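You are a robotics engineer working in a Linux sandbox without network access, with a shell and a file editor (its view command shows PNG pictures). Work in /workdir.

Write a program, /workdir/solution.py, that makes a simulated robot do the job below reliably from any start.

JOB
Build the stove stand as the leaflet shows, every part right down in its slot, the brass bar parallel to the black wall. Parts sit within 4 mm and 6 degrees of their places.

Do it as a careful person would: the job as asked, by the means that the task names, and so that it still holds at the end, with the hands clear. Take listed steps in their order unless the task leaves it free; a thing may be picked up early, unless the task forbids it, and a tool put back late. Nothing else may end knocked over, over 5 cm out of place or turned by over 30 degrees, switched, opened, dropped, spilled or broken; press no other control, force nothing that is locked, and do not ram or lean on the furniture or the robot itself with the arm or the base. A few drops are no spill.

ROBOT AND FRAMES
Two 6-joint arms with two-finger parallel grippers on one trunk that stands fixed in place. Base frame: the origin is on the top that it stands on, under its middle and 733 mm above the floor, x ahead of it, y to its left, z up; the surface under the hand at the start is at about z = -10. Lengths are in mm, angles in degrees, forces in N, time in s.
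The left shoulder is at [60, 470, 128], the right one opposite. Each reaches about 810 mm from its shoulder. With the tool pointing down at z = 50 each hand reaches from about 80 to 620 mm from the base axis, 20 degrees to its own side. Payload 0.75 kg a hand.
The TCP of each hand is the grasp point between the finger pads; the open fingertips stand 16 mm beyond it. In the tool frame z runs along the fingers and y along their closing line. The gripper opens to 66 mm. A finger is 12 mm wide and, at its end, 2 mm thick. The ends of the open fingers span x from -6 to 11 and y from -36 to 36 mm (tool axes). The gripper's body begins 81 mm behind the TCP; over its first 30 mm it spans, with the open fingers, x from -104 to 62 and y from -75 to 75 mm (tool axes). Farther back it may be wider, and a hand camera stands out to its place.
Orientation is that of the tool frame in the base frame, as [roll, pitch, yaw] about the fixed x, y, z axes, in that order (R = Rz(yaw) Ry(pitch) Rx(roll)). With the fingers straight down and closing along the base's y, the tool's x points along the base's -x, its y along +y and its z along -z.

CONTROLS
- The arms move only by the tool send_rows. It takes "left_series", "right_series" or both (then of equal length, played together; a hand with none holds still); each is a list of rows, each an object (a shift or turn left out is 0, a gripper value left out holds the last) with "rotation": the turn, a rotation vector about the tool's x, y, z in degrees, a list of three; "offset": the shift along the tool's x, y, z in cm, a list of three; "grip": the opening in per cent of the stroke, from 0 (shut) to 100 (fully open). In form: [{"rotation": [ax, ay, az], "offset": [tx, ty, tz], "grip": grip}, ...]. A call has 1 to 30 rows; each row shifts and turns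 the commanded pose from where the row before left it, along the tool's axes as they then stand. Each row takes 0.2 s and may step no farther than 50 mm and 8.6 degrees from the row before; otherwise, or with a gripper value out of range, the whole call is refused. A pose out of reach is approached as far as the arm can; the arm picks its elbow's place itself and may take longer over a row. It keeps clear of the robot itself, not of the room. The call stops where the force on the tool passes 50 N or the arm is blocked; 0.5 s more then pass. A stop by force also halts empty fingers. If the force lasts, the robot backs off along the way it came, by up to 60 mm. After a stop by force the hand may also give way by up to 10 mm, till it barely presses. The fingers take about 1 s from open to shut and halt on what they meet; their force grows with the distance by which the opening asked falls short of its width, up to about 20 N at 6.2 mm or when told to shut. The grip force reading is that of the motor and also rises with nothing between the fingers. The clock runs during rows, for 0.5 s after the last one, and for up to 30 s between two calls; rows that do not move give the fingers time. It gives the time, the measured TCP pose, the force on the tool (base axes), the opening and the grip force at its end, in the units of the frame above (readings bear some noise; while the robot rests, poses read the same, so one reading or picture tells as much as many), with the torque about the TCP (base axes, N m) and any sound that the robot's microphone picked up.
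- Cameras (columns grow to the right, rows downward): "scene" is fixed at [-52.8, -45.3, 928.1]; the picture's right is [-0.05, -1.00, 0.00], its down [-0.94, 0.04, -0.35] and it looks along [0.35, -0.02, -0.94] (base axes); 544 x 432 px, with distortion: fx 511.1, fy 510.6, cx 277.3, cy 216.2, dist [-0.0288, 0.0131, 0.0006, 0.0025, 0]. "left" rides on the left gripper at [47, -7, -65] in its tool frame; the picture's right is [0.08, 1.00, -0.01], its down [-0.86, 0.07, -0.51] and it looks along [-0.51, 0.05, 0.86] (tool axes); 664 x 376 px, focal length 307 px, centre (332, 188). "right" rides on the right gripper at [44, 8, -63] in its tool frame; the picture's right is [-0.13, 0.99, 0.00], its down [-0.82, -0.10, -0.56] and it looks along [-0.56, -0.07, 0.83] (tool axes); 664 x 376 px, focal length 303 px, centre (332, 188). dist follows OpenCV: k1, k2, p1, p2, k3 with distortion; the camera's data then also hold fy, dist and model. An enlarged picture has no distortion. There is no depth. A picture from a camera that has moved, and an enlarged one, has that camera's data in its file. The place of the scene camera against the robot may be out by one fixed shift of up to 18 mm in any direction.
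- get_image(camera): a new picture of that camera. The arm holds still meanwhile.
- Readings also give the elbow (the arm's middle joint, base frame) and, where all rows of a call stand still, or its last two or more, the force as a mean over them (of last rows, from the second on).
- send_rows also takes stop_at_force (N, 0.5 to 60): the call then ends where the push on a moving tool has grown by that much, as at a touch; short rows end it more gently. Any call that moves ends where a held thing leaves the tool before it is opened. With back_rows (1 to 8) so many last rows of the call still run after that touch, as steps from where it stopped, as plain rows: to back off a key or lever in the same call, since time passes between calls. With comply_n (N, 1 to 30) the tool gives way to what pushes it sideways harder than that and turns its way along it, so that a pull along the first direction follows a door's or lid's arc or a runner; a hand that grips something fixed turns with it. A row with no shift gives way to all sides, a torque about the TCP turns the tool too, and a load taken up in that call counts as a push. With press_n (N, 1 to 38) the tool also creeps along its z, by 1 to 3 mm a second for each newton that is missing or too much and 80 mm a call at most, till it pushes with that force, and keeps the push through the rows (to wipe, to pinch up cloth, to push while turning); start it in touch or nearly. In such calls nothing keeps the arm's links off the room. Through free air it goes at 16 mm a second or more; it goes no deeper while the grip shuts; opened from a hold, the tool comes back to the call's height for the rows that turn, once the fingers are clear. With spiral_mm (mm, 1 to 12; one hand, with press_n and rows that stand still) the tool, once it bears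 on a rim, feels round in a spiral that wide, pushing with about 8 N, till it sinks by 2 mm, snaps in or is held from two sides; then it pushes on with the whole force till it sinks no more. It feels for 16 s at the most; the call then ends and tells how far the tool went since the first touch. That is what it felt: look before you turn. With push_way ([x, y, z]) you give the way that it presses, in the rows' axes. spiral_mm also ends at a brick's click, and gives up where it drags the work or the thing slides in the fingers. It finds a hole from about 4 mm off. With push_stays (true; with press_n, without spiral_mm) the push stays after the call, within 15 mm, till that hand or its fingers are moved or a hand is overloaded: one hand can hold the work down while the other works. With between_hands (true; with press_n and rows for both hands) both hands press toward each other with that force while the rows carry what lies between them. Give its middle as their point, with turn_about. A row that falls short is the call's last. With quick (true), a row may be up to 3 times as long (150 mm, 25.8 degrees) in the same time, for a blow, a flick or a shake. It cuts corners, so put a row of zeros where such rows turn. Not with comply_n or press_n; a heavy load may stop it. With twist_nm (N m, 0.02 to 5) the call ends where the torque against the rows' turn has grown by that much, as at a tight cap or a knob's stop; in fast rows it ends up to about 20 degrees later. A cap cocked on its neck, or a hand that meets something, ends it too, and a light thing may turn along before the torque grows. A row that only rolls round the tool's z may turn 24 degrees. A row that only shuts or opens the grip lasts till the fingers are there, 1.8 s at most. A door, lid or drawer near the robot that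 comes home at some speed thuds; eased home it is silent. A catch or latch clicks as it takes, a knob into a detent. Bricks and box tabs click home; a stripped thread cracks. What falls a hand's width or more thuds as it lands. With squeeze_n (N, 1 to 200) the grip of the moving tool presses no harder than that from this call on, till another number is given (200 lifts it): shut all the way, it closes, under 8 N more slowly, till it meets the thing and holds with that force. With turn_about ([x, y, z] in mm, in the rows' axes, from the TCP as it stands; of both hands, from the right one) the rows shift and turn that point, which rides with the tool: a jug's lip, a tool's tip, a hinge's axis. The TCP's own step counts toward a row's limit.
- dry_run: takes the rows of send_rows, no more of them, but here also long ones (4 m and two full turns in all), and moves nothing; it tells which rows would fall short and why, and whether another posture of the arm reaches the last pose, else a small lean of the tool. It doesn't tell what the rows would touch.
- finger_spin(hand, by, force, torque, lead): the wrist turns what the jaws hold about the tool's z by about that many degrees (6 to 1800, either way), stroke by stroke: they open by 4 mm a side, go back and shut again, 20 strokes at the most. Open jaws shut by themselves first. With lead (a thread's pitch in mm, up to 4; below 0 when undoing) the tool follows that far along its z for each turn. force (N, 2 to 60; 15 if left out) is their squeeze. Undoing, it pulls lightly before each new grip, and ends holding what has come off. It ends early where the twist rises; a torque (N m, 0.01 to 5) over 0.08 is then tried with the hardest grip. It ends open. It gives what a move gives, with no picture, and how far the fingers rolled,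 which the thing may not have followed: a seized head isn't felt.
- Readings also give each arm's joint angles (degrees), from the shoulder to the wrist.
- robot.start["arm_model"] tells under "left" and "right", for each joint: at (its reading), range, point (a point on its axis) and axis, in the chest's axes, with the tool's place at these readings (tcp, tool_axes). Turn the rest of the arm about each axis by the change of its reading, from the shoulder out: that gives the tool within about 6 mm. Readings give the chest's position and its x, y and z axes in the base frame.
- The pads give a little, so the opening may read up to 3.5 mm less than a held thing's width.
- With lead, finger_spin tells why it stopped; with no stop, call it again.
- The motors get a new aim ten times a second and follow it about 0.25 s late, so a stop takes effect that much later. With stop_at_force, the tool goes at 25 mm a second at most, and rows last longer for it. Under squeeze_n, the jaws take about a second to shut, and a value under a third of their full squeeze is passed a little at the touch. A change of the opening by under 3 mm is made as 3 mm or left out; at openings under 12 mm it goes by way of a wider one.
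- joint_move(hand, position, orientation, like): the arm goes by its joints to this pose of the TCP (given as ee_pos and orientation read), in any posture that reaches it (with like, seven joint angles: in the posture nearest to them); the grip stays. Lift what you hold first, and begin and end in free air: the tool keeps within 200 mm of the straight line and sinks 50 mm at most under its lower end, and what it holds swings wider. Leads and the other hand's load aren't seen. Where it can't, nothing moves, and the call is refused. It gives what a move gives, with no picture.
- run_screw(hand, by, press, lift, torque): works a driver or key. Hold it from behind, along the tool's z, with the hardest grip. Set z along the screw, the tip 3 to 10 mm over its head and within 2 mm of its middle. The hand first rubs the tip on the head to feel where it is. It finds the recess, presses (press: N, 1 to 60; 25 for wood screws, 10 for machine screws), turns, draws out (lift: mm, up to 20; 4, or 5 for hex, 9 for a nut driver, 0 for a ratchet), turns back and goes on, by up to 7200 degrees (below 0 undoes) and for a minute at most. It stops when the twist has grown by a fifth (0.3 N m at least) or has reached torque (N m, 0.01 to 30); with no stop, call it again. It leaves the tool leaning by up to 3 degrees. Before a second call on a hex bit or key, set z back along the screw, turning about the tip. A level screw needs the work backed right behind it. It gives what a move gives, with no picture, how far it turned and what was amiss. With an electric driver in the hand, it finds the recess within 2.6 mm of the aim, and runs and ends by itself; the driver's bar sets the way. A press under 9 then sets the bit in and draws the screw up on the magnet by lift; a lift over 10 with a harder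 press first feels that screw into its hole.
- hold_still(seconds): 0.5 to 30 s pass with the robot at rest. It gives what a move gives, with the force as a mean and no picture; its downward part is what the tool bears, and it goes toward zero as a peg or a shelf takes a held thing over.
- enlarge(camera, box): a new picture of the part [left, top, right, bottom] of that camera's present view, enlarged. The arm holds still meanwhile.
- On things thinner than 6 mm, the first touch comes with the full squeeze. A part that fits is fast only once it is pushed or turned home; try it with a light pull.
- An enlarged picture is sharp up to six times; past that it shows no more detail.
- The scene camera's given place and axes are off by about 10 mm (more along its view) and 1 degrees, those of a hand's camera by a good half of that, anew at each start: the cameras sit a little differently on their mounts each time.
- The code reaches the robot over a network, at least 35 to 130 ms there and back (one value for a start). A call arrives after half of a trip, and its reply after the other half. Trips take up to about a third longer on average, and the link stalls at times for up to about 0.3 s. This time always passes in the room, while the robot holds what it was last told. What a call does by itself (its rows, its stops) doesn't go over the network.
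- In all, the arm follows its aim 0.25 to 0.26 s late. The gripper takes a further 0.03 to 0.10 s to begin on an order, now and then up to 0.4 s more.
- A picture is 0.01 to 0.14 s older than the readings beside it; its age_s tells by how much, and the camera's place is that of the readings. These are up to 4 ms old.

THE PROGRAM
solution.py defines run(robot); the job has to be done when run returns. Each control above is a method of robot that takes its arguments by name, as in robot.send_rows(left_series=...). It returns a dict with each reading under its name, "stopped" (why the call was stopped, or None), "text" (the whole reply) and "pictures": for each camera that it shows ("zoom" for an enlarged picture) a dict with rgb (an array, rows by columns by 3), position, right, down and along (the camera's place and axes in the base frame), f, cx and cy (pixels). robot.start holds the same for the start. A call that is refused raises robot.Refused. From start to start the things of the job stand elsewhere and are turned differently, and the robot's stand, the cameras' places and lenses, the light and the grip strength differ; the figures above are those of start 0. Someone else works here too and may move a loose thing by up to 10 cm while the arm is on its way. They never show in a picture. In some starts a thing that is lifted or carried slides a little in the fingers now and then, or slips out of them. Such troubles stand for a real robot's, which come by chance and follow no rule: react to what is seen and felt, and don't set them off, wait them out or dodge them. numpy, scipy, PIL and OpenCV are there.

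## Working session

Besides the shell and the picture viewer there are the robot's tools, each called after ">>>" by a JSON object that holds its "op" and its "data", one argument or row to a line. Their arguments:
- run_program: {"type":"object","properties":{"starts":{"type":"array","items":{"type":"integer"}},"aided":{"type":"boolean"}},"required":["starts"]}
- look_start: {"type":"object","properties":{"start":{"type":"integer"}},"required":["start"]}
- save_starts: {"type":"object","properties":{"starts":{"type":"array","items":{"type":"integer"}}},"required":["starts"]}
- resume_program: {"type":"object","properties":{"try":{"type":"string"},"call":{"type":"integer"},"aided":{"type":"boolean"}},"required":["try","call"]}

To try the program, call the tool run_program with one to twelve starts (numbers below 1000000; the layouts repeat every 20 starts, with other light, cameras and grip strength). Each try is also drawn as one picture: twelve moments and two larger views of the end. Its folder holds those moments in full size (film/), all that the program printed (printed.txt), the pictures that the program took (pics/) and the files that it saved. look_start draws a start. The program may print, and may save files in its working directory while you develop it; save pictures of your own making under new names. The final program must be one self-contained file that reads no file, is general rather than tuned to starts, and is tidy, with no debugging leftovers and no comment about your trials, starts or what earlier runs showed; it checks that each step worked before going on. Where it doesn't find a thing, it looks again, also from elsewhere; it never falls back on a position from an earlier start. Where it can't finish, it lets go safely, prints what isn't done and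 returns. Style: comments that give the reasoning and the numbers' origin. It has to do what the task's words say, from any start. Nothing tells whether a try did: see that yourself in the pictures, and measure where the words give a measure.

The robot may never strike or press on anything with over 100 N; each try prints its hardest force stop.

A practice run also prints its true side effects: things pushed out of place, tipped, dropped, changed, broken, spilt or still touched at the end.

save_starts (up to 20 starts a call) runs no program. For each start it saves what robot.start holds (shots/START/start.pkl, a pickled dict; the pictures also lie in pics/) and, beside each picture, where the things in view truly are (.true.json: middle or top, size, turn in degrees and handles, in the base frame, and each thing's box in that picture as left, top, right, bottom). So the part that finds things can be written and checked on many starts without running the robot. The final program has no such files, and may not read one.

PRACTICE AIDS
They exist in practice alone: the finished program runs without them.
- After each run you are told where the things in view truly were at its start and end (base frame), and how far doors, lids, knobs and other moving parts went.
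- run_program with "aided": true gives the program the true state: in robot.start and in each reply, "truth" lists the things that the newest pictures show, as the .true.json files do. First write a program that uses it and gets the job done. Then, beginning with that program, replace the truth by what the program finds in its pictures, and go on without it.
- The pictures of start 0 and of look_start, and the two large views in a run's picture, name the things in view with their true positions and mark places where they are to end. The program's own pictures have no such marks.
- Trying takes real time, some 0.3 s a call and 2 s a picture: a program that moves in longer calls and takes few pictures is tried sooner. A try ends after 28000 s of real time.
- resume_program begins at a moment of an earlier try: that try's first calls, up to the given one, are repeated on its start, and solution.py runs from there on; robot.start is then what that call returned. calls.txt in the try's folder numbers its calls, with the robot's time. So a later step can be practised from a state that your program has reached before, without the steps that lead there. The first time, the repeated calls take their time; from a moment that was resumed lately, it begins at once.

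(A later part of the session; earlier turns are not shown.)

```bash
cd /workdir && sed -n 1,560p solution.py
```

```text
"""Builds the stove stand: dish, burner, posts, red walls, black wall, brass bar, steel bar.

The fits leave about half a millimetre, while the arms are read millimetres and degrees off. So
everything is measured against the work itself, by fitting the parts' edges to the pictures of the
two hand cameras: one hand carries a part while the other watches from the side.

Lengths are in mm. A pose is a 4 x 4 matrix; a twist is a shift followed by a rotation vector.
"""
from collections import namedtuple
from contextlib import suppress
from copy import copy
from functools import cached_property
from itertools import islice, product

import cv2
import numpy as np
from numpy.linalg import inv, norm
from scipy.optimize import least_squares
from scipy.spatial import ConvexHull
from scipy.spatial.transform import Rotation

DEG = np.pi / 180
X, Y, Z = np.eye(3)


# ---------------------------------------------------------------- geometry

def pose(position=(0, 0, 0), axes=np.eye(3)):
    T = np.eye(4)
    T[:3, :3], T[:3, 3] = axes, position
    return T


def shift(x=0, y=0, z=0):
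    return pose((x, y, z))


def twist(v):
    return pose(v[:3], cv2.Rodrigues(np.array(v[3:], float))[0])


def untwist(T):
    return np.r_[T[:3, 3], Rotation.from_matrix(T[:3, :3]).as_rotvec()]


def turn(axis, angle):
    return twist(np.concatenate([(0, 0, 0), axis * angle]))


def about(point, T):
    """The motion T with its centre of rotation at a point."""
    return pose(point) @ T @ pose(-np.asarray(point))


def apply(T, points):
    return points @ T[:3, :3].T + T[:3, 3]


def blend(A, B, share):
    """The pose that lies a share of the straight way from A to B."""
    return A @ twist(share * untwist(inv(A) @ B))


def turns(count):
    """Equal turns about z that make up a full one."""
    return [turn(Z, 2 * np.pi * k / count) for k in range(count)]


def angle_between(A, B):
    return norm(untwist(inv(A) @ B)[3:])


def yaw_of(T):
    return np.arctan2(T[1, 0], T[0, 0])


def unit(v):
    return v / (norm(v, axis=-1, keepdims=True) + 1e-12)


def spread(x, y, z, roll, pitch, yaw):
    """Standard deviations of a pose along and about its own axes, from mm and degrees."""
    return np.array([x, y, z, roll * DEG, pitch * DEG, yaw * DEG])


def rectangle(half_x, half_y, z, x=0, y=0):
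    signs = [(-1, -1), (1, -1), (1, 1), (-1, 1), (-1, -1)]
    return np.array([(x + i * half_x, y + j * half_y, z) for i, j in signs], float)


def circle(radius, z, sides=60):
    angles = np.linspace(0, 2 * np.pi, sides + 1)
    return np.c_[radius * np.cos(angles), radius * np.sin(angles), np.full(sides + 1, z)]


def solid(*outlines):
    """The convex hull of some outlines, as planes (a, b, c, d) that are negative inside."""
    return np.unique(ConvexHull(np.vstack(outlines)).equations.round(6), axis=0)


def block(half_x, half_y, bottom, top, x=0, y=0):
    return solid(rectangle(half_x, half_y, bottom, x, y), rectangle(half_x, half_y, top, x, y))


def clearance(points, solids):
    """About how far the nearest of the points stays from the solids; negative inside."""
    return min((points @ s[:, :3].T + s[:, 3]).max(axis=1).min() for s in solids)


def hidden(points, eye, solids):
    """Which points have a solid between them and the eye."""
    result = np.zeros(len(points), bool)
    for planes in solids:
        # Solids count as 0.1 mm smaller, so that an edge isn't hidden by the face that it lies on.
        near = points @ planes[:, :3].T + planes[:, 3] + 0.1
        slope = eye @ planes[:, :3].T + planes[:, 3] + 0.1 - near
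        crossing = -near / np.where(slope == 0, 1e-9, slope)
        enters = np.where(slope < 0, crossing, 0).max(axis=1)
        leaves = np.where(slope >= 0, crossing, 1).min(axis=1)
        result |= enters < leaves
    return result


class Shape:
    """Points along a thing's edges, the edges' directions there, and its bulk as convex solids."""

    def __init__(self, points=(), directions=(), solids=()):
        self.points = np.reshape(points, (-1, 3))
        self.directions = np.reshape(directions, (-1, 3))
        self.solids = list(solids)

    @classmethod
    def drawn(cls, lines, solids, step):
        points, directions = [], []
        for line in lines:
            for a, b in zip(line[:-1], line[1:]):
                count = max(1, round(norm(b - a) / step))
                points += [a + (b - a) * (i + 0.5) / count for i in range(count)]
                directions += [unit(b - a)] * count
        return cls(points, directions, solids)

    @cached_property
    def bounds(self):
        return self.points.min(axis=0), self.points.max(axis=0)

    def at(self, T):
        back = inv(T)
        return Shape(apply(T, self.points), self.directions @ T[:3, :3].T,
                     [s @ back for s in self.solids])

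    def scaled(self, factor):
        return Shape(self.points * factor, self.directions,
                     [s * (1, 1, 1, factor) for s in self.solids])

    def grown(self, margin):
        return Shape(self.points, self.directions, [s - (0, 0, 0, margin) for s in self.solids])

    def thinned(self, step):
        return Shape(self.points[::step], self.directions[::step], self.solids)

    def __add__(self, other):
        return Shape(np.vstack([self.points, other.points]),
                     np.vstack([self.directions, other.directions]), self.solids + other.solids)


def distance(shape, others):
    """How far a shape stays from some others, up to 30 mm."""
    result = 30
    for other in others:
        if np.all(np.maximum(shape.bounds[0] - other.bounds[1],
                             other.bounds[0] - shape.bounds[1]) < 30):
            result = min(result, clearance(shape.points, other.solids),
                         clearance(other.points, shape.solids))
    return result


# ---------------------------------------------------------------- the kit

# The parts in the order of the leaflet's steps.
PLATES = ["red wall"] * 3 + ["black wall", "brass bar", "steel bar"]
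ORDER = ["dish", "burner"] + ["post"] * 4 + PLATES

# The proportions are measured in enlarged pictures, for a foot 150 wide. The kit's size varies
# as a whole and is found at run time. Each thing's origin is the middle of its underside.
FOOT_TOP = 24
SOCKET_OFFSET = 52
SOCKET_FLOOR = 5
RECESS_FLOOR = 18
DISH_RADIUS, DISH_HEIGHT, DISH_FLOOR = 29, 16, 2
BURNER_RADIUS, BURNER_HEIGHT = 26.5, 36
POST_HALF, POST_HEIGHT = 9, 93
WALL_HALF, WALL_HEIGHT, NOTCH_DEPTH = 47, 70, 12
BAR_HALF, BAR_HEIGHT = 64, 22
PLATE_HALF = 1.25
POST_SLOTS = (-75, -25, 25, 75)
PLATE_SLOTS = (-95, -57, -19, 19, 57, 95)
SLOT_FLOOR = {"post": 6, "wall": 6, "bar": 12}
CORNERS = list(product((-1, 1), repeat=2))


def foot_shape():
    sockets = [rectangle(9.4, 9.4, FOOT_TOP, i * SOCKET_OFFSET, j * SOCKET_OFFSET)
               for i, j in CORNERS]
    return (Shape.drawn([rectangle(74.9, 74.9, FOOT_TOP), circle(30, FOOT_TOP)],
                        [block(75, 75, 0, FOOT_TOP)], 4)
            + Shape.drawn(sockets, [], 2))


def holder_shape(half_x, half_y, height):
    top = rectangle(half_x, half_y, height)
    uprights = [np.array([p, p * (1, 1, 0)]) for p in top[:4]]
    return Shape.drawn([top, top * (1, 1, 0), *uprights], [block(half_x, half_y, 0, height)], 4)


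def dish_shape():
    lines = [circle(DISH_RADIUS, DISH_HEIGHT), circle(DISH_RADIUS - 1, DISH_HEIGHT),
             circle(DISH_RADIUS, 0)]
    return Shape.drawn(lines, [solid(lines[0], lines[2])], 3)


def burner_shape():
    lines = [circle(20.5, BURNER_HEIGHT), circle(BURNER_RADIUS, 28), circle(BURNER_RADIUS, 5)]
    return Shape.drawn(lines, [solid(*(line[::2] for line in lines))], 3)


def post_shape():
    """A square bar with a groove 3.7 wide and 5 deep down each side."""
    h, lip, core = POST_HALF, 1.85, POST_HALF - 5
    side = np.array([(h, -h, 0), (h, -lip, 0), (core, -lip, 0), (core, lip, 0), (h, lip, 0),
                     (h, h, 0)])
    up = Z * POST_HEIGHT
    lines = [side, side + up] + [np.array([p, p + up]) for p in side[[0, 1, 4]]]
    solids = [block((h - lip) / 2, (h - lip) / 2, 0, POST_HEIGHT, i * (h + lip) / 2,
                    j * (h + lip) / 2) for i, j in CORNERS]
    return Shape.drawn([apply(R, line) for R in turns(4) for line in lines],
                       solids + [block(core, core, 0, POST_HEIGHT)], 2)


def plate_shape(half_profile, half_length, height):
    """A plate along x, from the right half of its outline as (x, z)."""
    half = np.array([(x, PLATE_HALF, z) for x, z in half_profile])
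    lines = [half * (i, j, 1) for i, j in CORNERS]
    lines += [np.array([(i * half_length, y, z) for y in (-PLATE_HALF, PLATE_HALF)])
              for i in (-1, 1) for z in (0, height)]
    return Shape.drawn(lines, [block(half_length, PLATE_HALF, 0, height)], 1.6)


def wall_shape(port):
    h = WALL_HEIGHT
    under = [(24, 0)] if port else [(0, 0)]
    notch = [(4.9, h), (1.9, h - 3), (1.9, h - NOTCH_DEPTH), (0, h - NOTCH_DEPTH)]
    return plate_shape(under + [(WALL_HALF, 0), (WALL_HALF, h)] + notch, WALL_HALF, h)


def bar_shape(lap_on_top):
    """A bar with four teeth at each end of its top, and a lap half way through its middle."""
    h = BAR_HEIGHT
    teeth = [p for x in (56, 46, 36, 26) for p in ((x + 3, h), (x, h - 2), (x - 3, h))]
    rest = [(BAR_HALF, 0), (BAR_HALF, h)] + teeth
    if lap_on_top:
        profile = [(0, 0)] + rest + [(3.9, h), (1.8, h - 2), (1.8, h / 2), (0, h / 2)]
    else:
        profile = [(0, h / 2), (1.8, h / 2), (1.8, 2), (3.9, 0)] + rest + [(0, h)]
    return plate_shape(profile, BAR_HALF, h)


SHAPES = {
    "foot": foot_shape(),
    "post holder": holder_shape(105, 30, 22),
    "plate holder": holder_shape(115, 75, 20),
    "dish": dish_shape(),
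    "burner": burner_shape(),
    "post": post_shape(),
    "red wall": wall_shape(port=False),
    "black wall": wall_shape(port=True),
    "brass bar": bar_shape(lap_on_top=True),
    "steel bar": bar_shape(lap_on_top=False),
}

# How far above its seat a part begins to enter it, and its play while it stands in a slot.
ENTRY = {"dish": FOOT_TOP - RECESS_FLOOR, "burner": DISH_HEIGHT - DISH_FLOOR,
         "post": FOOT_TOP - SOCKET_FLOOR, "wall": SOCKET_FLOOR + POST_HEIGHT - FOOT_TOP,
         "bar": NOTCH_DEPTH}
# How far a part's ends lie from its middle, and how much they may be off along and across it.
SLACK = {"dish": (0, .8, .8), "burner": (0, 1.2, 1.2), "post": (POST_HALF, .7, .7),
         "wall": (WALL_HALF, 1, .6), "bar": (SOCKET_OFFSET, .6, .8)}
PLAY = {"dish": spread(1, 1, 2, 2, 2, .1), "burner": spread(1.5, 1.5, 2, 2, 2, .1),
        "post": spread(1, 1, 1, 1, 1, 4), "wall": spread(1.5, 1, 1, 2.5, .5, .7),
        "bar": spread(1.5, 1, 1, 3, .5, .7)}


# ---------------------------------------------------------------- the gripper

STROKE = 66
LIFT = 42                               # takes the fingers off a part that they hold 30 deep
FINGERTIP = np.array([2.5, 0, 16])      # middle of the fingers' ends in the tool frame
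JOINT_LEVERS = np.array([500, 400, 300, 200, 200, 100])     # the hand's way per radian, roughly
DOWN = turn(Y, np.pi)                   # fingers straight down, camera towards the base's -x


def finger_shape(gap, margin=0.0):
    """The two wedges as the hand's own camera sees them; the slopes are fitted to its pictures."""
    lines, solids = [], []
    for side in (-1, 1):
        mirror = np.array([1, side, 1])
        near, far = np.array([(7.5, gap / 2 - 0.13, 16), (-2.45, gap / 2 - 0.13, 16)])
        outer = near + 1.67 * Y
        lines += [np.array(line) * mirror for line in (
            (near, far), (outer, outer + 14 * np.array([0.2, 0.44, -1])),
            (far, far + 22 * np.array([-0.36, 0.1, -1])))]
        tip = rectangle(5 + margin, 0.9 + margin, 16 + margin, 2.5, gap / 2 + 0.8)
        root = rectangle(32 + margin, 22 + margin, -81, -5, gap / 2 + 22)
        solids.append(solid(tip * mirror, root * mirror))
    return Shape.drawn(lines, solids, 1)


def gripper_body():
    """The finger rails across y, the bracket along x, the camera under its end, and the wrist."""
    boxes = [(30, 75, -120, -81, 0), (88, 28, -160, -81, -26), (16, 20, -81, -55, 50),
             (32, 40, -215, -160, 0)]
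    lines = [rectangle(x, y, z, middle) for x, y, *ends, middle in boxes for z in ends]
    return Shape.drawn(lines, [block(*box) for box in boxes], 12)


GRIPPER_BODY = gripper_body()


def gripper_shape(gap):
    return finger_shape(gap).thinned(3) + GRIPPER_BODY


def bulk(*outlines):
    return Shape.drawn(outlines, [solid(*outlines)], 15)


FOREARM = bulk(*(rectangle(42, 48, z) for z in range(-40, 341, 38)))     # from the elbow on
# The robot's own standing parts: the scene camera's pole with its base, which leans back from the
# origin, and each arm's base plate and column.
ROBOT_STANDS = [bulk(circle(60, -10, 12), circle(45, 130, 12)),
                bulk(circle(30, 130, 12), circle(30, 450, 12) - 80 * X)] + [
    shape.at(shift(y=side * 470)) for side in (-1, 1) for shape in (
        bulk(rectangle(155, 123, -10, 5), rectangle(155, 123, 15, 5)),
        bulk(circle(75, 0, 12), circle(75, 170, 12)).at(shift(60)))]


# ---------------------------------------------------------------- fitting shapes to pictures

BINS = 8        # classes of edge direction, 22.5 degrees each


def direction_bin(normals):
    return np.round(np.arctan2(normals[..., 1], normals[..., 0]) / np.pi * BINS).astype(int) % BINS


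def colour_gradient(image):
    """Per pixel, the slope (levels per px) of the colour channel that changes most."""
    dx = cv2.Sobel(image, cv2.CV_32F, 1, 0, scale=1 / 8)
    dy = cv2.Sobel(image, cv2.CV_32F, 0, 1, scale=1 / 8)
    channel = (dx * dx + dy * dy).argmax(axis=2)[..., None]
    return [np.take_along_axis(d, channel, 2)[..., 0] for d in (dx, dy)]


def edge_distances(dx, dy, threshold):
    """For each class of direction, each pixel's distance to the nearest edge running that way."""
    gain = 100
    edges = cv2.Canny((dx * gain).astype(np.int16), (dy * gain).astype(np.int16),
                      threshold * gain, 1.7 * threshold * gain, L2gradient=True)
    rows, columns = np.nonzero(edges)
    classes = np.arctan2(dy[rows, columns], dx[rows, columns]) / np.pi * BINS
    maps = []
    for k in range(BINS):
        chosen = abs((classes - k + BINS / 2) % BINS - BINS / 2) < 1
        blank = np.ones(edges.shape, np.uint8)
        blank[rows[chosen], columns[chosen]] = 0
        maps.append(cv2.distanceTransform(blank, cv2.DIST_L2, 3))
    return np.minimum(maps, 1000)


class View:
    """One picture, with its camera's pose in whichever frame is being worked in."""

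    def __init__(self, picture, camera, fingers):
        self.rgb = np.asarray(picture["rgb"])
        self.size = np.array(self.rgb.shape[1::-1])
        self.f = picture["f"]
        # cx and cy count from the picture's corner, array indices from the first pixel's middle.
        self.centre = np.array([picture["cx"], picture["cy"]]) - 0.5
        self.camera = camera
        self.fingers = fingers      # solids in the camera's frame

    def moved(self, camera, fingers):
        """The same picture with better knowledge of where it was taken from."""
        view = copy(self)
        view.camera, view.fingers = camera, fingers
        return view

    @cached_property
    def image(self):
        return cv2.GaussianBlur(self.rgb.astype(np.float32), (0, 0), 0.8)

    @cached_property
    def gradient(self):
        return colour_gradient(self.image)

    @cached_property
    def threshold(self):
        """The weakest slope that counts as an edge. Most pixels show nothing but the grain."""
        return max(1.0, 2.6 * float(np.percentile(np.hypot(*self.gradient)[::3, ::3], 40)))

    @cached_property
    def distances(self):
        return edge_distances(*self.gradient, self.threshold)

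    def project(self, points):
        local = apply(inv(self.camera), points)
        return self.centre + self.f * local[..., :2] / np.maximum(local[..., 2:], 5)

    def shows(self, points, solids=()):
        pixels = self.project(points)
        shown = np.all((pixels > 3) & (pixels < self.size - 4), axis=1)
        shown[shown] = ~hidden(apply(inv(self.camera), points[shown]), np.zeros(3), self.fingers)
        shown[shown] = ~hidden(points[shown], self.camera[:3, 3], solids)
        return shown

    def sample(self, pixels):
        pixels = np.asarray(pixels, np.float32)
        return cv2.remap(self.image, pixels[..., 0], pixels[..., 1], cv2.INTER_LINEAR,
                         borderMode=cv2.BORDER_REPLICATE)

    def linearise(self, T, points, directions):
        """The edge points' pixels, their normals, and how the pixels follow a twist of T."""
        pixels = self.project(apply(T, points))
        along = unit(self.project(apply(T, points + 0.01 * directions)) - pixels)
        flow = np.stack([(self.project(apply(T @ twist(1e-4 * e), points)) - pixels) / 1e-4
                         for e in np.eye(6)], axis=2)
        return pixels, along[:, ::-1] * (1, -1), flow

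    def edge_offsets(self, pixels, normals, reach):
        """How far along each normal the picture has an edge, to a fraction of a pixel, or inf."""
        steps = np.arange(-reach - 1.5, reach + 1.6, 0.5)
        line = pixels[:, None] + steps[:, None] * normals[:, None]
        along = (normals[:, ::-1] * (1, -1))[:, None]
        profile = np.mean([self.sample(line + k * along) for k in (-1.5, 0, 1.5)], axis=0)
        slope = abs(profile[:, 4:] - profile[:, :-4]).max(axis=2) / 2
        before, here, after = slope[:, :-2], slope[:, 1:-1], slope[:, 2:]
        steps = steps[3:-3]
        peaks = (here >= before) & (here > after) & (here > 0.8 * self.threshold)
        merit = peaks * here * np.exp(-(steps / reach) ** 2)
        best = np.arange(len(pixels)), merit.argmax(axis=1)
        bend = np.minimum(before[best] - 2 * here[best] + after[best], -1e-6)
        offsets = steps[best[1]] + 0.25 * (before[best] - after[best]) / bend
        return np.where(peaks[best], offsets, np.inf)


class Fit:
    """The pose near a guess at which a shape's edges lie best on the edges in some views.

    sigma is the guess's spread and cover holds the solids that may be in the way. Afterwards,
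    support is the share of the visible edge points that the pictures bear out, and count is the
    number of those points. Fits are compared by their merit, which also weighs the guess.
    """

    def __init__(self, shape, guess, sigma, views, cover=(), trials=1500):
        self.shape, self.guess, self.sigma = shape, guess, sigma
        self.views, self.cover = views, list(cover)
        results = [self.refine(T) for T in (guess, self.search(trials))]
        self.merit, self.support, self.count, self.pose = max(results, key=lambda r: r[0])

    def visible(self, T, most):
        """For each view, up to so many of the edge points that it shows, with their directions."""
        placed = self.shape.at(T)
        for view in self.views:
            shown = np.flatnonzero(view.shows(placed.points, placed.solids + self.cover))
            if len(shown) >= 8:
                shown = shown[np.linspace(0, len(shown) - 1, min(most, len(shown))).astype(int)]
                yield view, self.shape.points[shown], self.shape.directions[shown]

    def search(self, trials):
        """Breeds random poses from coarse to fine; a local fit would stick on a parallel edge."""
        seen = list(self.visible(self.guess, 150 // len(self.views) + 20))
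        if not seen:
            return self.guess
        linear = [view.linearise(self.guess, points, ways) for view, points, ways in seen]
        flow = np.vstack([f for *_, f in linear]) * self.sigma
        moments, axes = np.linalg.eigh(np.einsum("nki,nkj->ij", flow, flow) / len(flow))
        pixels_per_sigma = np.sqrt(np.maximum(moments, 1e-9))
        tolerance = max(1.5, 0.6 * pixels_per_sigma[-1])
        random = np.random.default_rng(0)
        tries = random.normal(size=(trials, 6)) * 1.2
        tries[0] = 0
        while True:
            twists = tries * self.sigma
            turns = Rotation.from_rotvec(twists[:, 3:]).as_matrix().transpose(0, 2, 1)
            hits = []
            for (view, points, _), (_, normals, _) in zip(seen, linear):
                pixels = view.project(apply(self.guess, points @ turns + twists[:, None, :3]))
                pixels = np.clip(pixels + 0.5, 0, view.size - 1).astype(int)
                gaps = view.distances[direction_bin(normals), pixels[..., 1], pixels[..., 0]]
                hits.append(np.maximum(0, 1 - gaps / (1.5 * tolerance)))
            merit = np.hstack(hits).mean(axis=1) - 0.002 * (tries ** 2).sum(axis=1)
            parents = tries[np.argsort(-merit)[:trials // 60]]
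            if tolerance <= 1.0:
                break
            tolerance = max(1.0, 0.65 * tolerance)
            steps = random.normal(size=(len(parents), 24, 6))
            steps *= np.minimum(0.6, 0.7 * tolerance / pixels_per_sigma)
            tries = np.vstack([parents, (parents[:, None] + steps @ axes.T).reshape(-1, 6)])
        return self.guess @ twist(parents[0] * self.sigma)

    def refine(self, T):
        """Robust Gauss-Newton steps on the distances to the edges, held by the guess."""
        seen = list(self.visible(T, 500))
        if not seen:
            return 0.0, 0.0, 0, T
        for reach in (4, 3, 3, 2, 2, 2):
            slopes, offsets = [], []
            for view, points, directions in seen:
                pixels, normals, flow = view.linearise(T, points, directions)
                slopes.append(np.einsum("nk,nki->ni", normals, flow))
                offsets.append(view.edge_offsets(pixels, normals, reach))
            slopes, offsets = np.vstack(slopes), np.concatenate(offsets)
            found = np.isfinite(offsets)
            slopes, offsets, step = slopes[found], offsets[found], np.zeros(6)
            stray = untwist(inv(self.guess) @ T) / self.sigma
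            for _ in range(3):
                weighted = slopes.T / (1 + ((offsets - slopes @ step) / (reach / 4)) ** 2)
                information = weighted @ slopes + np.diag(self.sigma ** -2.0)
                step = np.linalg.solve(information, weighted @ offsets - stray / self.sigma)
            T = T @ twist(step)
        # An edge counts within about a pixel. Five sigmas off the guess cost a tenth of them all.
        count = int((abs(offsets - slopes @ step) < 1.2).sum())
        return count / len(found) - 0.004 * stray @ stray, count / len(found), count, T


# ---------------------------------------------------------------- searching the table

CELL = 3        # mm; about one pixel of a picture from across the table
# Ranges of hue (degrees) and saturation, wide enough for the cameras' colour casts.
COLOURS = {"wood": (12, 50, .33, .8), "brass": (24, 62, .6, 1), "purple": (255, 335, .25, 1),
           "red": (-25, 17, .35, 1), "grey": (0, 361, -1, .28)}


def coloured(rgb, colour):
    hue, saturation, _ = cv2.split(cv2.cvtColor(rgb, cv2.COLOR_RGB2HSV))
    first, last, palest, deepest = COLOURS[colour]
    return ((hue - first) % 360 < last - first) & (saturation > palest) & (saturation <= deepest)


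def smoothed(values, width):
    return cv2.blur(values, (round(width / CELL),) * 2)


class Overhead:
    """What some views show of a stretch of the table, laid out as if seen from straight above.

    An edge that truly lies at a given height falls on the same cells from every side. The
    leaflet's drawings of the parts don't.
    """

    def __init__(self, views, middle, half, cover=()):
```

```bash
cd /workdir && sed -n 560,1080p solution.py
```

```text
    def __init__(self, views, middle, half, cover=()):
        self.views, self.cover, self.levels = views, list(cover), {}
        spans = [np.arange(m - h, m + h, CELL) for m, h in zip(middle, half)]
        self.cells = np.stack(np.meshgrid(*spans, [0.0], indexing="ij"), axis=-1)[:, :, 0]

    def level(self, z):
        """Each view laid out at a height, and each one's say over each cell."""
        size = self.cells.shape[1::-1]
        coarse = self.cells[2::4, 2::4] + z * Z
        images = [view.sample(view.project(self.cells + z * Z)) for view in self.views]
        shown = [view.shows(coarse.reshape(-1, 3), self.cover).reshape(coarse.shape[:2])
                 for view in self.views]
        shown = np.array([cv2.resize(np.float32(s), size) > 0.9 for s in shown], np.float32)
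        return zip(images, shown / (shown.sum(axis=0) + 0.3))

    def edges(self, z):
        """For each direction, how much better than its surroundings each cell shows an edge."""
        if z not in self.levels:
            total = np.zeros((BINS, *self.cells.shape[:2]), np.float32)
            for image, say in self.level(z):
                if say.any():
                    hits = np.maximum(0, 1 - edge_distances(*colour_gradient(image), 2) / 2.5)
                    total += say * (hits - np.array([smoothed(h, 45) for h in hits]) / 2)
            self.levels[z] = total
        return self.levels[z]

    def tint(self, colour, z):
        """The share of the views in which each cell has a colour."""
        return sum(say * coloured(image, colour) for image, say in self.level(z))

    def read(self, values, points):
        index = np.round((points - self.cells[0, 0])[:, :2] / CELL).astype(int)
        return values[tuple(np.clip(index, 0, np.array(values.shape) - 1).T)]

    def scores(self, shape):
        """How well a shape's level edges that show from above are borne out, at each cell."""
        chosen = np.flatnonzero((abs(shape.directions[:, 2]) < 0.2)
                                & ~hidden(shape.points * (0.98, 0.98, 1), 1e5 * Z, shape.solids))
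        chosen = chosen[::len(chosen) // 100 + 1]
        total = np.zeros(self.cells.shape[:2], np.float32)
        for (x, y, z), way in zip(shape.points[chosen], shape.directions[chosen]):
            hits = self.edges(4 * round(z / 4))[direction_bin(way[:2] * (-1, 1))]
            total += cv2.warpAffine(hits, np.array([[1, 0, -y / CELL], [0, 1, -x / CELL]]),
                                    hits.shape[::-1], flags=cv2.INTER_NEAREST)
        return total / len(chosen)

    def find(self, shape, rests, bonus=0, count=3):
        """The best places for a shape in any of some poses over the origin, with their scores."""
        best, which = np.full(self.cells.shape[:2], -1.0), np.zeros(self.cells.shape[:2], int)
        for k, rest in enumerate(rests):
            scores = self.scores(shape.at(rest)) + bonus
            best, which = np.maximum(best, scores), np.where(scores > best, k, which)
        peaks = np.argwhere(best == cv2.dilate(best, np.ones((21, 21))))
        peaks = sorted(map(tuple, peaks), key=lambda cell: -best[cell])[:count]
        return [(best[cell], pose(self.cells[cell]) @ rests[which[cell]]) for cell in peaks]


# ---------------------------------------------------------------- the arms

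# Friction and sag about cancel on the way down. Going up they add, and leave the joints this far
# behind, as the readings show. The run-up to a pose is longer than that lag in each joint.
RISING = np.array([0, -1.0, -0.85, 0, 0.45, 0]) * DEG
LEAD = np.array([-0.15, -0.2, -0.3, -0.2, -0.1, -0.15]) * DEG
RUN_UP = np.array([1.5, -2.8, -2.2, 3, 2.2, 3]) * DEG


class Trouble(Exception):
    """A step didn't work."""


class Arm:
    """One arm with its camera.

    Joint angles are counted alike for both arms: swing, the upper arm's lean from upright, the
    elbow's bend, and the wrist's roll, bend and roll. A "true" pose is one with the calibration
    of the joints applied; the motors' readings and aims are without it.
    """

    def __init__(self, robot, side, readings):
        self.robot, self.side, self.readings = robot, side, readings
        model = robot.start["arm_model"][side]
        shoulder, elbow, wrist = np.array(model["point"])[[1, 3, 5]]
        self.shoulder = shoulder + robot.start["chest position"]
        self.links = norm([elbow - shoulder, wrist - elbow, model["tcp"] - wrist], axis=1)
        self.outward = np.sign(self.shoulder[1])
        self.calibration = np.zeros(10)     # six joint offsets and the sag of joints 2 to 5
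        self.aim = self.read()              # the commanded pose, which the robot doesn't report
        self.lead = LEAD.copy()             # by how much each joint's aim must exceed its goal
        picture = robot.start["pictures"][side]
        axes = Rotation.from_matrix(np.c_[picture["right"], picture["down"], picture["along"]])
        self.mount = inv(self.read()) @ pose(picture["position"], axes.as_matrix())
        self.lens = View(picture, np.eye(4), [])

    # ---- kinematics

    def forward(self, q):
        upper, fore, hand = self.links
        out = upper * np.sin(q[1]) + fore * np.sin(q[1] + q[2])
        up = upper * np.cos(q[1]) + fore * np.cos(q[1] + q[2])
        return (pose(self.shoulder) @ turn(Z, q[0]) @ shift(out, 0, up) @ turn(Y, q[1] + q[2])
                @ turn(Z, q[3]) @ turn(Y, q[4]) @ turn(Z, q[5]) @ shift(z=hand))

    def wrist(self, T):
        """The way from the shoulder to the wrist."""
        return T[:3, 3] - self.links[2] * T[:3, 2] - self.shoulder

    def inverse(self, T):
        """The joint angles for a pose of the tool, with the elbow up."""
        upper, fore, _ = self.links
        x, y, z = self.wrist(T)
        cosine = (x * x + y * y + z * z - upper ** 2 - fore ** 2) / (2 * upper * fore)
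        bend = np.arccos(np.clip(cosine, -1, 1))
        lean = (np.arctan2(np.hypot(x, y), z)
                - np.arctan2(fore * np.sin(bend), upper + fore * np.cos(bend)))
        swing = np.arctan2(y, x)
        R = turn(Y, -lean - bend) @ turn(Z, -swing) @ T
        return np.array([swing, lean, bend, np.arctan2(R[1, 2], R[0, 2]),
                         np.arccos(np.clip(R[2, 2], -1, 1)), np.arctan2(R[2, 1], -R[2, 0])])

    @staticmethod
    def joint_error(q, calibration):
        """True minus read joint angles: an offset, and a sag that grows with the weight's lever."""
        fore = q[1] + q[2]
        hand = np.cos(fore) * np.cos(q[3]) * np.sin(q[4]) + np.sin(fore) * np.cos(q[4])
        levers = [0, (np.sin(q[1]) + np.sin(fore)) / 2, np.sin(fore) + 0.3 * hand,
                  -np.sin(fore) * np.sin(q[3]) * np.sin(q[4]), hand, 0]
        return calibration[:6] + np.r_[0, calibration[6:], 0] * levers

    def corrected(self, q):
        """Where the tool truly is at some joint readings."""
        return self.forward(q + self.joint_error(q, self.calibration))

    def motors(self, T):
        """The joint readings at which the tool truly is at T."""
        q = self.inverse(T)
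        rough = q - self.joint_error(q, self.calibration)
        return q - self.joint_error(rough, self.calibration)

    def strain(self, T):
        """How close a true pose comes to the arm's limits: 0 is easy, over 1 is out of reach."""
        if norm(self.wrist(T)) > self.links[:2].sum() - 6:
            return 1 + norm(self.wrist(T)) - self.links[:2].sum() + 6
        _, lean, bend, roll, nod, spin = self.motors(T) / DEG
        # Each joint's angle, where it gets uncomfortable, and its limit less a few degrees.
        ranges = [(lean, 68, 78), (bend, 45, 16), (bend, 135, 152), (nod, 35, 15), (nod, 112, 122),
                  (abs(roll), 70, 110), (abs(spin), 160, 170)]
        return max(0, *((angle - easy) / (limit - easy) for angle, easy, limit in ranges))

    def within_reach(self, T, strain=0.85):
        """T, leant outward as far as it takes for the wrist to get there."""
        axis = unit(np.cross(T[:3, 3] - self.shoulder, Z))
        leant = [about(T[:3, 3], turn(axis, angle * DEG)) @ T for angle in range(0, 61, 4)]
        return min(leant, key=lambda U: max(self.strain(U), strain))

    def bearing(self, point):
        return np.arctan2(*(point - self.shoulder)[1::-1])

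    def viewpoint(self, target, distance, lean=0, heading=0, spin=0):
        """The tool's pose at which the camera sees a target just clear of the fingertips.

        The tool leans outward, is turned about the vertical and spun about itself (degrees).
        """
        T = (turn(Z, self.bearing(target) + heading * DEG) @ turn(Y, -lean * DEG)
             @ turn(Z, spin * DEG) @ DOWN)
        ray = unit(FINGERTIP + 12 * X - self.mount[:3, 3])
        return pose(target - apply(T, self.mount[:3, 3] + distance * ray)) @ T

    def folded(self, swing=0, lean=10, radius=260):
        """A pose high up and near the shoulder, swung inward by some degrees."""
        return (pose(self.shoulder) @ turn(Z, -self.outward * swing * DEG) @ shift(radius, 0, 180)
                @ turn(Y, -lean * DEG) @ DOWN)

    # ---- readings

    def read(self):
        axes = Rotation.from_euler("xyz", self.readings[self.side + "_orientation"], degrees=True)
        return pose(self.readings[self.side + "_ee_pos"], axes.as_matrix())

    def joints(self):
        return self.inverse(self.read())

    def pose(self):
        return self.corrected(self.joints())

    def gap(self):
        return self.readings[self.side + "_finger_gap"]

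    def force(self):
        return np.array(self.readings[self.side + "_contact_force"])

    def would_see(self, T, points, cover=()):
        """The share of some points that the camera would show with the open hand at T."""
        view = self.lens.moved(T @ self.mount, finger_shape(STROKE, 3).at(inv(self.mount)).solids)
        return view.shows(points, cover).mean()

    def look(self, points=None, margin=0.0):
        """A picture of all that the camera sees, or enlarged on some points (base frame)."""
        camera = self.pose() @ self.mount
        size = self.lens.size
        middle, share = size / 2, 1.0
        if points is not None:
            local = apply(inv(camera), points)
            pixels = self.lens.project(np.vstack([local - margin * (X + Y),
                                                  local + margin * (X + Y)]))
            low, high = np.clip([pixels.min(axis=0), pixels.max(axis=0)], 0, size)
            share = max(1 / 6, *((high - low) / size))      # no sharper beyond six times
            middle = np.clip((low + high) / 2, size * share / 2, size * (1 - share / 2))
        box = np.r_[middle - size * share / 2, middle + size * share / 2].round().astype(int)
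        reply = self.robot.enlarge(camera=self.side, box=box.tolist())
        fingers = finger_shape(self.gap(), margin=0.6).at(inv(self.mount))
        return View(reply["pictures"]["zoom"], camera, fingers.solids)

    # ---- motion

    def send(self, rows):
        try:
            reply = self.robot.send_rows(**{self.side + "_series": rows})
        except self.robot.Refused as refusal:
            raise Trouble(f"a move was refused ({refusal})") from refusal
        self.readings.update(reply)
        return reply

    def rows(self, aims):
        steps = [untwist(inv(a) @ b) for a, b in zip([self.aim] + aims, aims)]
        return [{"offset": (s[:3] / 10).tolist(), "rotation": (s[3:] / DEG).tolist()}
                for s in steps]

    def reset_aim(self):
        """Rows are relative to the commanded pose; only this control sets it outright."""
        keys = {"position": "_ee_pos", "orientation": "_orientation", "like": "_joint angles"}
        self.aim = self.read()
        with suppress(self.robot.Refused):
            self.readings.update(self.robot.joint_move(
                hand=self.side, **{k: self.readings[self.side + v] for k, v in keys.items()}))

    def follow(self, aims):
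        """Sends one row per aim, and one at rest for the motors to catch up."""
        aims = aims + aims[-1:]
        for first in range(0, len(aims), 30):
            batch = aims[first:first + 30]
            reply = self.send(self.rows(batch))
            self.aim = batch[-1]
            if reply["stopped"] or "short by" in reply["text"]:
                self.reset_aim()
                if reply["stopped"]:
                    raise Trouble(reply["stopped"].split(";")[0])
                break

    @staticmethod
    def line(A, B, speed):
        """Aims along the straight way from A to B at a speed in mm/s; a row lasts 0.2 s."""
        way = untwist(inv(A) @ B)
        count = int(np.ceil(max(norm(way[:3]) / (0.2 * speed), norm(way[3:]) / (5 * DEG), 0.1)))
        return [blend(A, B, (i + 1) / count) for i in range(count)]

    def nudge(self, way, speed=35):
        """Shifts the aim. Straight down, this keeps the joints' friction as approach() left it."""
        end = self.forward(self.motors(pose(way) @ self.corrected(self.inverse(self.aim))))
        self.follow(self.line(self.aim, end, speed))

    def lift(self, height):
        """Goes straight up from where the tool is."""
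        ends = [self.forward(self.motors(T) + RISING)
                for T in (self.pose(), self.within_reach(shift(z=height) @ self.pose(), 1))]
        self.follow(self.line(self.aim, ends[0], 80) + self.line(*ends, 50))

    def approach(self, end, run_up):
        """Comes down to some joint aims in free air, each joint from the same side as ever.

        Friction then leaves the joints equally short each time, and the lead makes up for it.
        """
        aims = [self.forward(end + share * run_up) for share in (1, 0.7, 0.4, 0.17, 0)]
        self.follow(self.line(self.aim, aims[0], 130) + aims)

    def reach(self, T):
        self.approach(self.motors(T) + self.lead, RUN_UP)
        self.lead = np.clip(self.lead + 0.4 * (self.motors(T) - self.joints()), -DEG, DEG)

    def align(self, T, point, misfit):
        """Repeats the approach until misfit(), in which 1 stands for the play, is small enough.

        The first joint scatters most, so once it is near it is left stuck. The wrist then steers
        the point (tool frame) sideways and turns it about the vertical.
        """
        def error(U):
            return np.r_[(apply(U, point) - apply(T, point))[:2], untwist(U @ inv(T))[5]]

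        goal = self.motors(T)
        for _ in range(2):
            if abs(self.joints() - goal)[0] > 0.3 * DEG:
                self.reach(T)
        slopes = np.array([(error(self.corrected(goal + 1e-4 * e)) - error(self.corrected(goal)))
                           / 1e-4 for e in np.eye(6)]).T
        end = np.r_[self.joints()[0], (goal + self.lead)[1:]]
        expected = slopes[:, 0] * (end - goal)[0]
        for attempt in range(10):
            if misfit() < 0.75 + 0.07 * attempt and abs((self.pose() - T)[2, 3]) < 4:
                break
            end[3:] -= np.clip(np.linalg.solve(slopes[:, 3:], expected), -DEG, DEG)
            self.approach(end, RUN_UP * (0, 1, 1, 1, 1, 1))
            expected = error(self.pose()) * max(0.35, 0.7 - 0.15 * attempt)

    def drag(self, path):
        """Pulls along true poses, and tells whether the load came along.

        The soft joints are aimed ahead by as much as they give way. The first one stalls when it is
        8 degrees behind its aim, and a foot that slides freely takes 8 to 25 N.
        """
        lead, gain = self.lead, np.array([0.5, 0, 0, 0.8, 0.8, 0.8])
        for T in path + path[-1:]:
            ahead = np.clip(self.motors(T) + lead - self.joints(), -7 * DEG, 7 * DEG)
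            self.follow(self.line(self.aim, self.forward(self.joints() + ahead), 50))
            lead = lead + gain * (self.motors(T) - self.joints())
            if norm(self.force()) > 30 or norm((self.pose() - T)[:3, 3]) > 25:
                return False
        return True

    def swing(self, *poses):
        """Moves through true poses joint by joint, which keeps to the joints' ranges."""
        knots = np.array([self.inverse(self.aim)] + [self.motors(T) + RISING for T in poses])
        fine = np.vstack([knots[:1]] + [np.linspace(a, b, 13)[1:]
                                        for a, b in zip(knots, knots[1:])])
        tools = [self.forward(q) for q in fine]
        steps = np.array([untwist(inv(a) @ b) for a, b in zip(tools, tools[1:])])
        # Eased in and out, the fastest row is 1.57 times the mean of 24 mm or 5 degrees.
        cost = np.maximum(norm(steps[:, :3], axis=1) / 24, norm(steps[:, 3:], axis=1) / (5 * DEG))
        done = np.r_[0, np.cumsum(cost + 1e-9)]
        shares = (1 - np.cos(np.linspace(0, np.pi, int(done[-1]) + 4)[1:])) / 2
        path = np.array([np.interp(shares * done[-1], done, joint) for joint in fine.T]).T
        self.follow([self.forward(q) for q in path])

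    def open_to(self, gap):
        self.send([{"grip": float(np.clip(100 * gap / STROKE, 0, 100))}, {}])


# ---------------------------------------------------------------- the workplace

# The poses to move through, the least room on the way, and whether a thing or an arm is in it.
Route = namedtuple("Route", "poses room meets_thing meets_arm")


class Thing:
    """A thing on the table, or one that rides on a site: the foot, a holder or a hand."""

    def __init__(self, name, scale, local, site=None):
        self.name, self.scale, self.local, self.site = name, scale, local, site
        self.grip = None        # the tool's pose in the thing's frame, as it was last taken
        self.slots = {}         # its place on each site that it came from or was brought to
        self.misses = []        # the poses at which it was expected and was not
        self.kind = name.split()[-1]
        self.shape = SHAPES[name].scaled(scale)
        self.height = self.shape.points[:, 2].max()
        self.round = self.kind in ("dish", "burner")
        self.flat = self.kind in ("wall", "bar")
        # The turns after which the thing is as before. A post's two ends are alike, too.
        self.turns = turns(12 if self.round else 4 if self.kind in ("foot", "post") else 2)
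        flip = about(self.height / 2 * Z, turn(X, np.pi))
        self.flips = [flip @ R for R in self.turns if self.kind == "post"]

    def pose(self):
        return self.site.pose() @ self.local if self.site else self.local

    def put(self, T, site=None):
        self.site, self.local = site, inv(site.pose()) @ T if site else T

    def placed(self):
        return self.shape.at(self.pose())

    def middle(self):
        return apply(self.pose(), self.height / 2 * Z)

    def lies(self):
        return bool(abs(self.pose()[2, 2]) < 0.7)

    def lying(self):
        """Its pose when it has fallen over, with its middle over the origin."""
        return shift(z=self.width() / 2) @ turn(X, 90 * DEG) @ shift(z=-self.height / 2)

    def entry(self):
        return ENTRY[self.kind] * self.scale

    def width(self):
        """Between the fingers."""
        half = {"post": POST_HALF, "burner": BURNER_RADIUS, "dish": 0.5}.get(self.kind, PLATE_HALF)
        return self.height if self.pinched() else 2 * half * self.scale

    def pinched(self):
        """Whether it is held from edge to edge."""
        return isinstance(self.site, Arm) and abs(self.grip[2, 1]) > 0.5

    def grips(self):
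        """The tool's poses in the part's frame, with a cost. It may pitch between the pads."""
        s, fallen = self.scale, self.lies() and not self.flat
        # Where the fingertips go: along, across, and how far below the top. The dish can be as
        # wide as the gripper opens, so it is taken by its rim. A bar is taken beside its lap.
        spots = {"dish": [(0, j * (DISH_RADIUS - 0.5) * s, 8 * s) for j in (-1, 1)],
                 "burner": [(0, 0, 19 * s)], "wall": [(0, 0, 30), (-18, 0, 20), (18, 0, 20)],
                 "post": [(0, 0, 30)] + [(0, 0, 18), (0, 0, 42)] * fallen,
                 "bar": [(i * 18, 0, 10.5 * s) for i in (-1, 1)]}[self.kind]
        # To stand a part up, the hand leans one way to take it and the other way to put it down.
        pitches, beyond = (range(50, 80, 7), 3) if fallen else (range(0, 49, 8), 0)
        for (x, y, depth), size in product(spots, pitches):
            for pitch in {size, -size}:
                grip = (shift(x, y, self.height - depth) @ turn(Y, pitch * DEG) @ DOWN
                        @ pose(beyond * Z - FINGERTIP))
                yield (max(0, abs(pitch - 3) - pitches[0]) / 25) ** 2 + (depth != spots[0][2]), grip


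class Scene:
    """What is known of the arms and the things, and how to move and look among them."""

    def __init__(self, robot):
        readings = dict(robot.start)
        self.arms = [Arm(robot, side, readings) for side in ("left", "right")]
        self.things, self.fixtures = [], list(ROBOT_STANDS)
        self.lost = []          # things whose pose is only where they were last
        self.steps = []         # the name and the seat of each part, in the leaflet's order
        self.built = {}         # the seat of each part that is done
        self.foot = None
        self.scale, self.table = 1.0, -5.0      # first guesses; calibrate() measures both

    def other(self, arm):
        return self.arms[arm is self.arms[0]]

    def nearest_arm(self, point):
        """The arm that is nearest to a point, unless it has its hand full."""
        return min(self.arms, key=lambda arm: (len(self.on(arm)), norm(point - arm.shoulder)))

    def standing(self, T):
        """A pose put level on the table."""
        return shift(*T[:2, 3], self.table) @ turn(Z, yaw_of(T))

    def on(self, site):
        return [thing for thing in self.things if thing.site is site]

    def supply(self, name):
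        """The parts of a name to choose from. One that has left its holder has to come next."""
        parts = [thing for thing in self.things if thing.name == name and thing not in self.built]
        return [part for part in parts if part.site in (None, self.foot, *self.arms)] or parts

    def lose(self, thing):
        """Notes that a thing has to be searched for, and gives the reason to stop the step."""
        thing.put(thing.pose())
        thing.misses.append(thing.pose())
        if thing not in self.lost:
            self.lost.append(thing)
        return Trouble(f"the {thing.name} isn't where it should be")

    # ---- keeping clear

    def hand(self, arm):
        """The gripper with what it holds, in the tool frame."""
        return sum((part.shape.at(part.local) for part in self.on(arm)), gripper_shape(arm.gap()))

    def limb(self, arm, T):
        """The hand and the forearm at a pose of the tool."""
        swing, lean, bend, *_ = arm.inverse(T)
        elbow = (pose(arm.shoulder) @ turn(Z, swing) @ turn(Y, lean) @ shift(z=arm.links[0])
                 @ turn(Y, bend))
        return self.hand(arm).at(T) + FOREARM.at(elbow)

    def obstacles(self, *without, bare=False):
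        """The things' shapes and, unless bare, the fixtures' generous ones."""
        gone = {*without, *self.lost, *self.arms}
        things = [thing.placed() for thing in self.things if not {thing, thing.site} & gone]
        return things if bare else self.fixtures + things

    def room(self, shape, obstacles):
        """How far a shape stays from the table and from the obstacles, up to 30 mm."""
        return min(shape.points[:, 2].min() - self.table, distance(shape, obstacles))

    def route(self, arm, goal):
        """The lowest way through free air to a pose."""
        start, hand, obstacles = arm.pose(), self.hand(arm), self.obstacles()
        # The arm strays by up to 22 mm; only at its ends may the way be tighter than that.
        enough = min(22, *(self.room(hand.at(T), obstacles) - 2 for T in (start, goal)))
        options = []
        for height in (0, 150, 200, 250, 300):
            route = [arm.within_reach(shift(z=height - T[2, 3]) @ T)
                     for T in (start, goal) if T[2, 3] < height] + [goal]
            knots = [arm.inverse(T) for T in [start] + route]
            way = [arm.forward(q) for a, b in zip(knots, knots[1:])
                   for q in np.linspace(a, b, 2 + int(abs(b - a) @ JOINT_LEVERS / 25))]
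            rooms = [self.room(hand.at(T), obstacles) for T in way]
            options.append((min(*rooms, enough), height, route, way))
            if min(rooms) >= enough and min(rooms[3:-3], default=22) >= 22:
                break
        room, height, route, way = max(options)
        partner = self.limb(self.other(arm), self.other(arm).pose())
        gaps = [distance(self.limb(arm, T), [partner]) for T in way[::2] + way[-1:]]
        things = self.obstacles(bare=True)
        rooms = [self.room(hand.at(T), things) for T in way] if room < 0 else [room]
        return Route(route, room, min(rooms) < min(0, rooms[0]) - 3,
                     min(gaps) < min(25, gaps[0] - 2))

    def travel(self, arm, goal):
        """Goes roughly to a pose. The other arm makes way first if it has to."""
        route = self.route(arm, goal)
        if route.meets_thing:
            raise Trouble(f"the {arm.side} hand has no free way")
        if route.meets_arm:
            partner = self.other(arm)
            partner.swing(*self.route(partner, partner.folded()).poses)
        arm.swing(*route.poses)
        if norm((arm.pose() - goal)[:3, 3]) > 45:
            raise Trouble(f"the {arm.side} arm didn't get through")

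    def park(self, arm):
        if norm((arm.pose() - arm.folded())[:3, 3]) > 45:
            self.travel(arm, arm.folded())

    def rise(self, arm):
        """Goes straight up till the hand, with what it holds, is clear of everything."""
        for _ in range(4):
            if self.room(self.hand(arm).at(arm.pose()), self.obstacles()) < 10:
                arm.lift(LIFT)

    # ---- looking

    def look(self, arm, things=(), margin=12):
        points = np.vstack([thing.placed().points for thing in things]) if things else None
```

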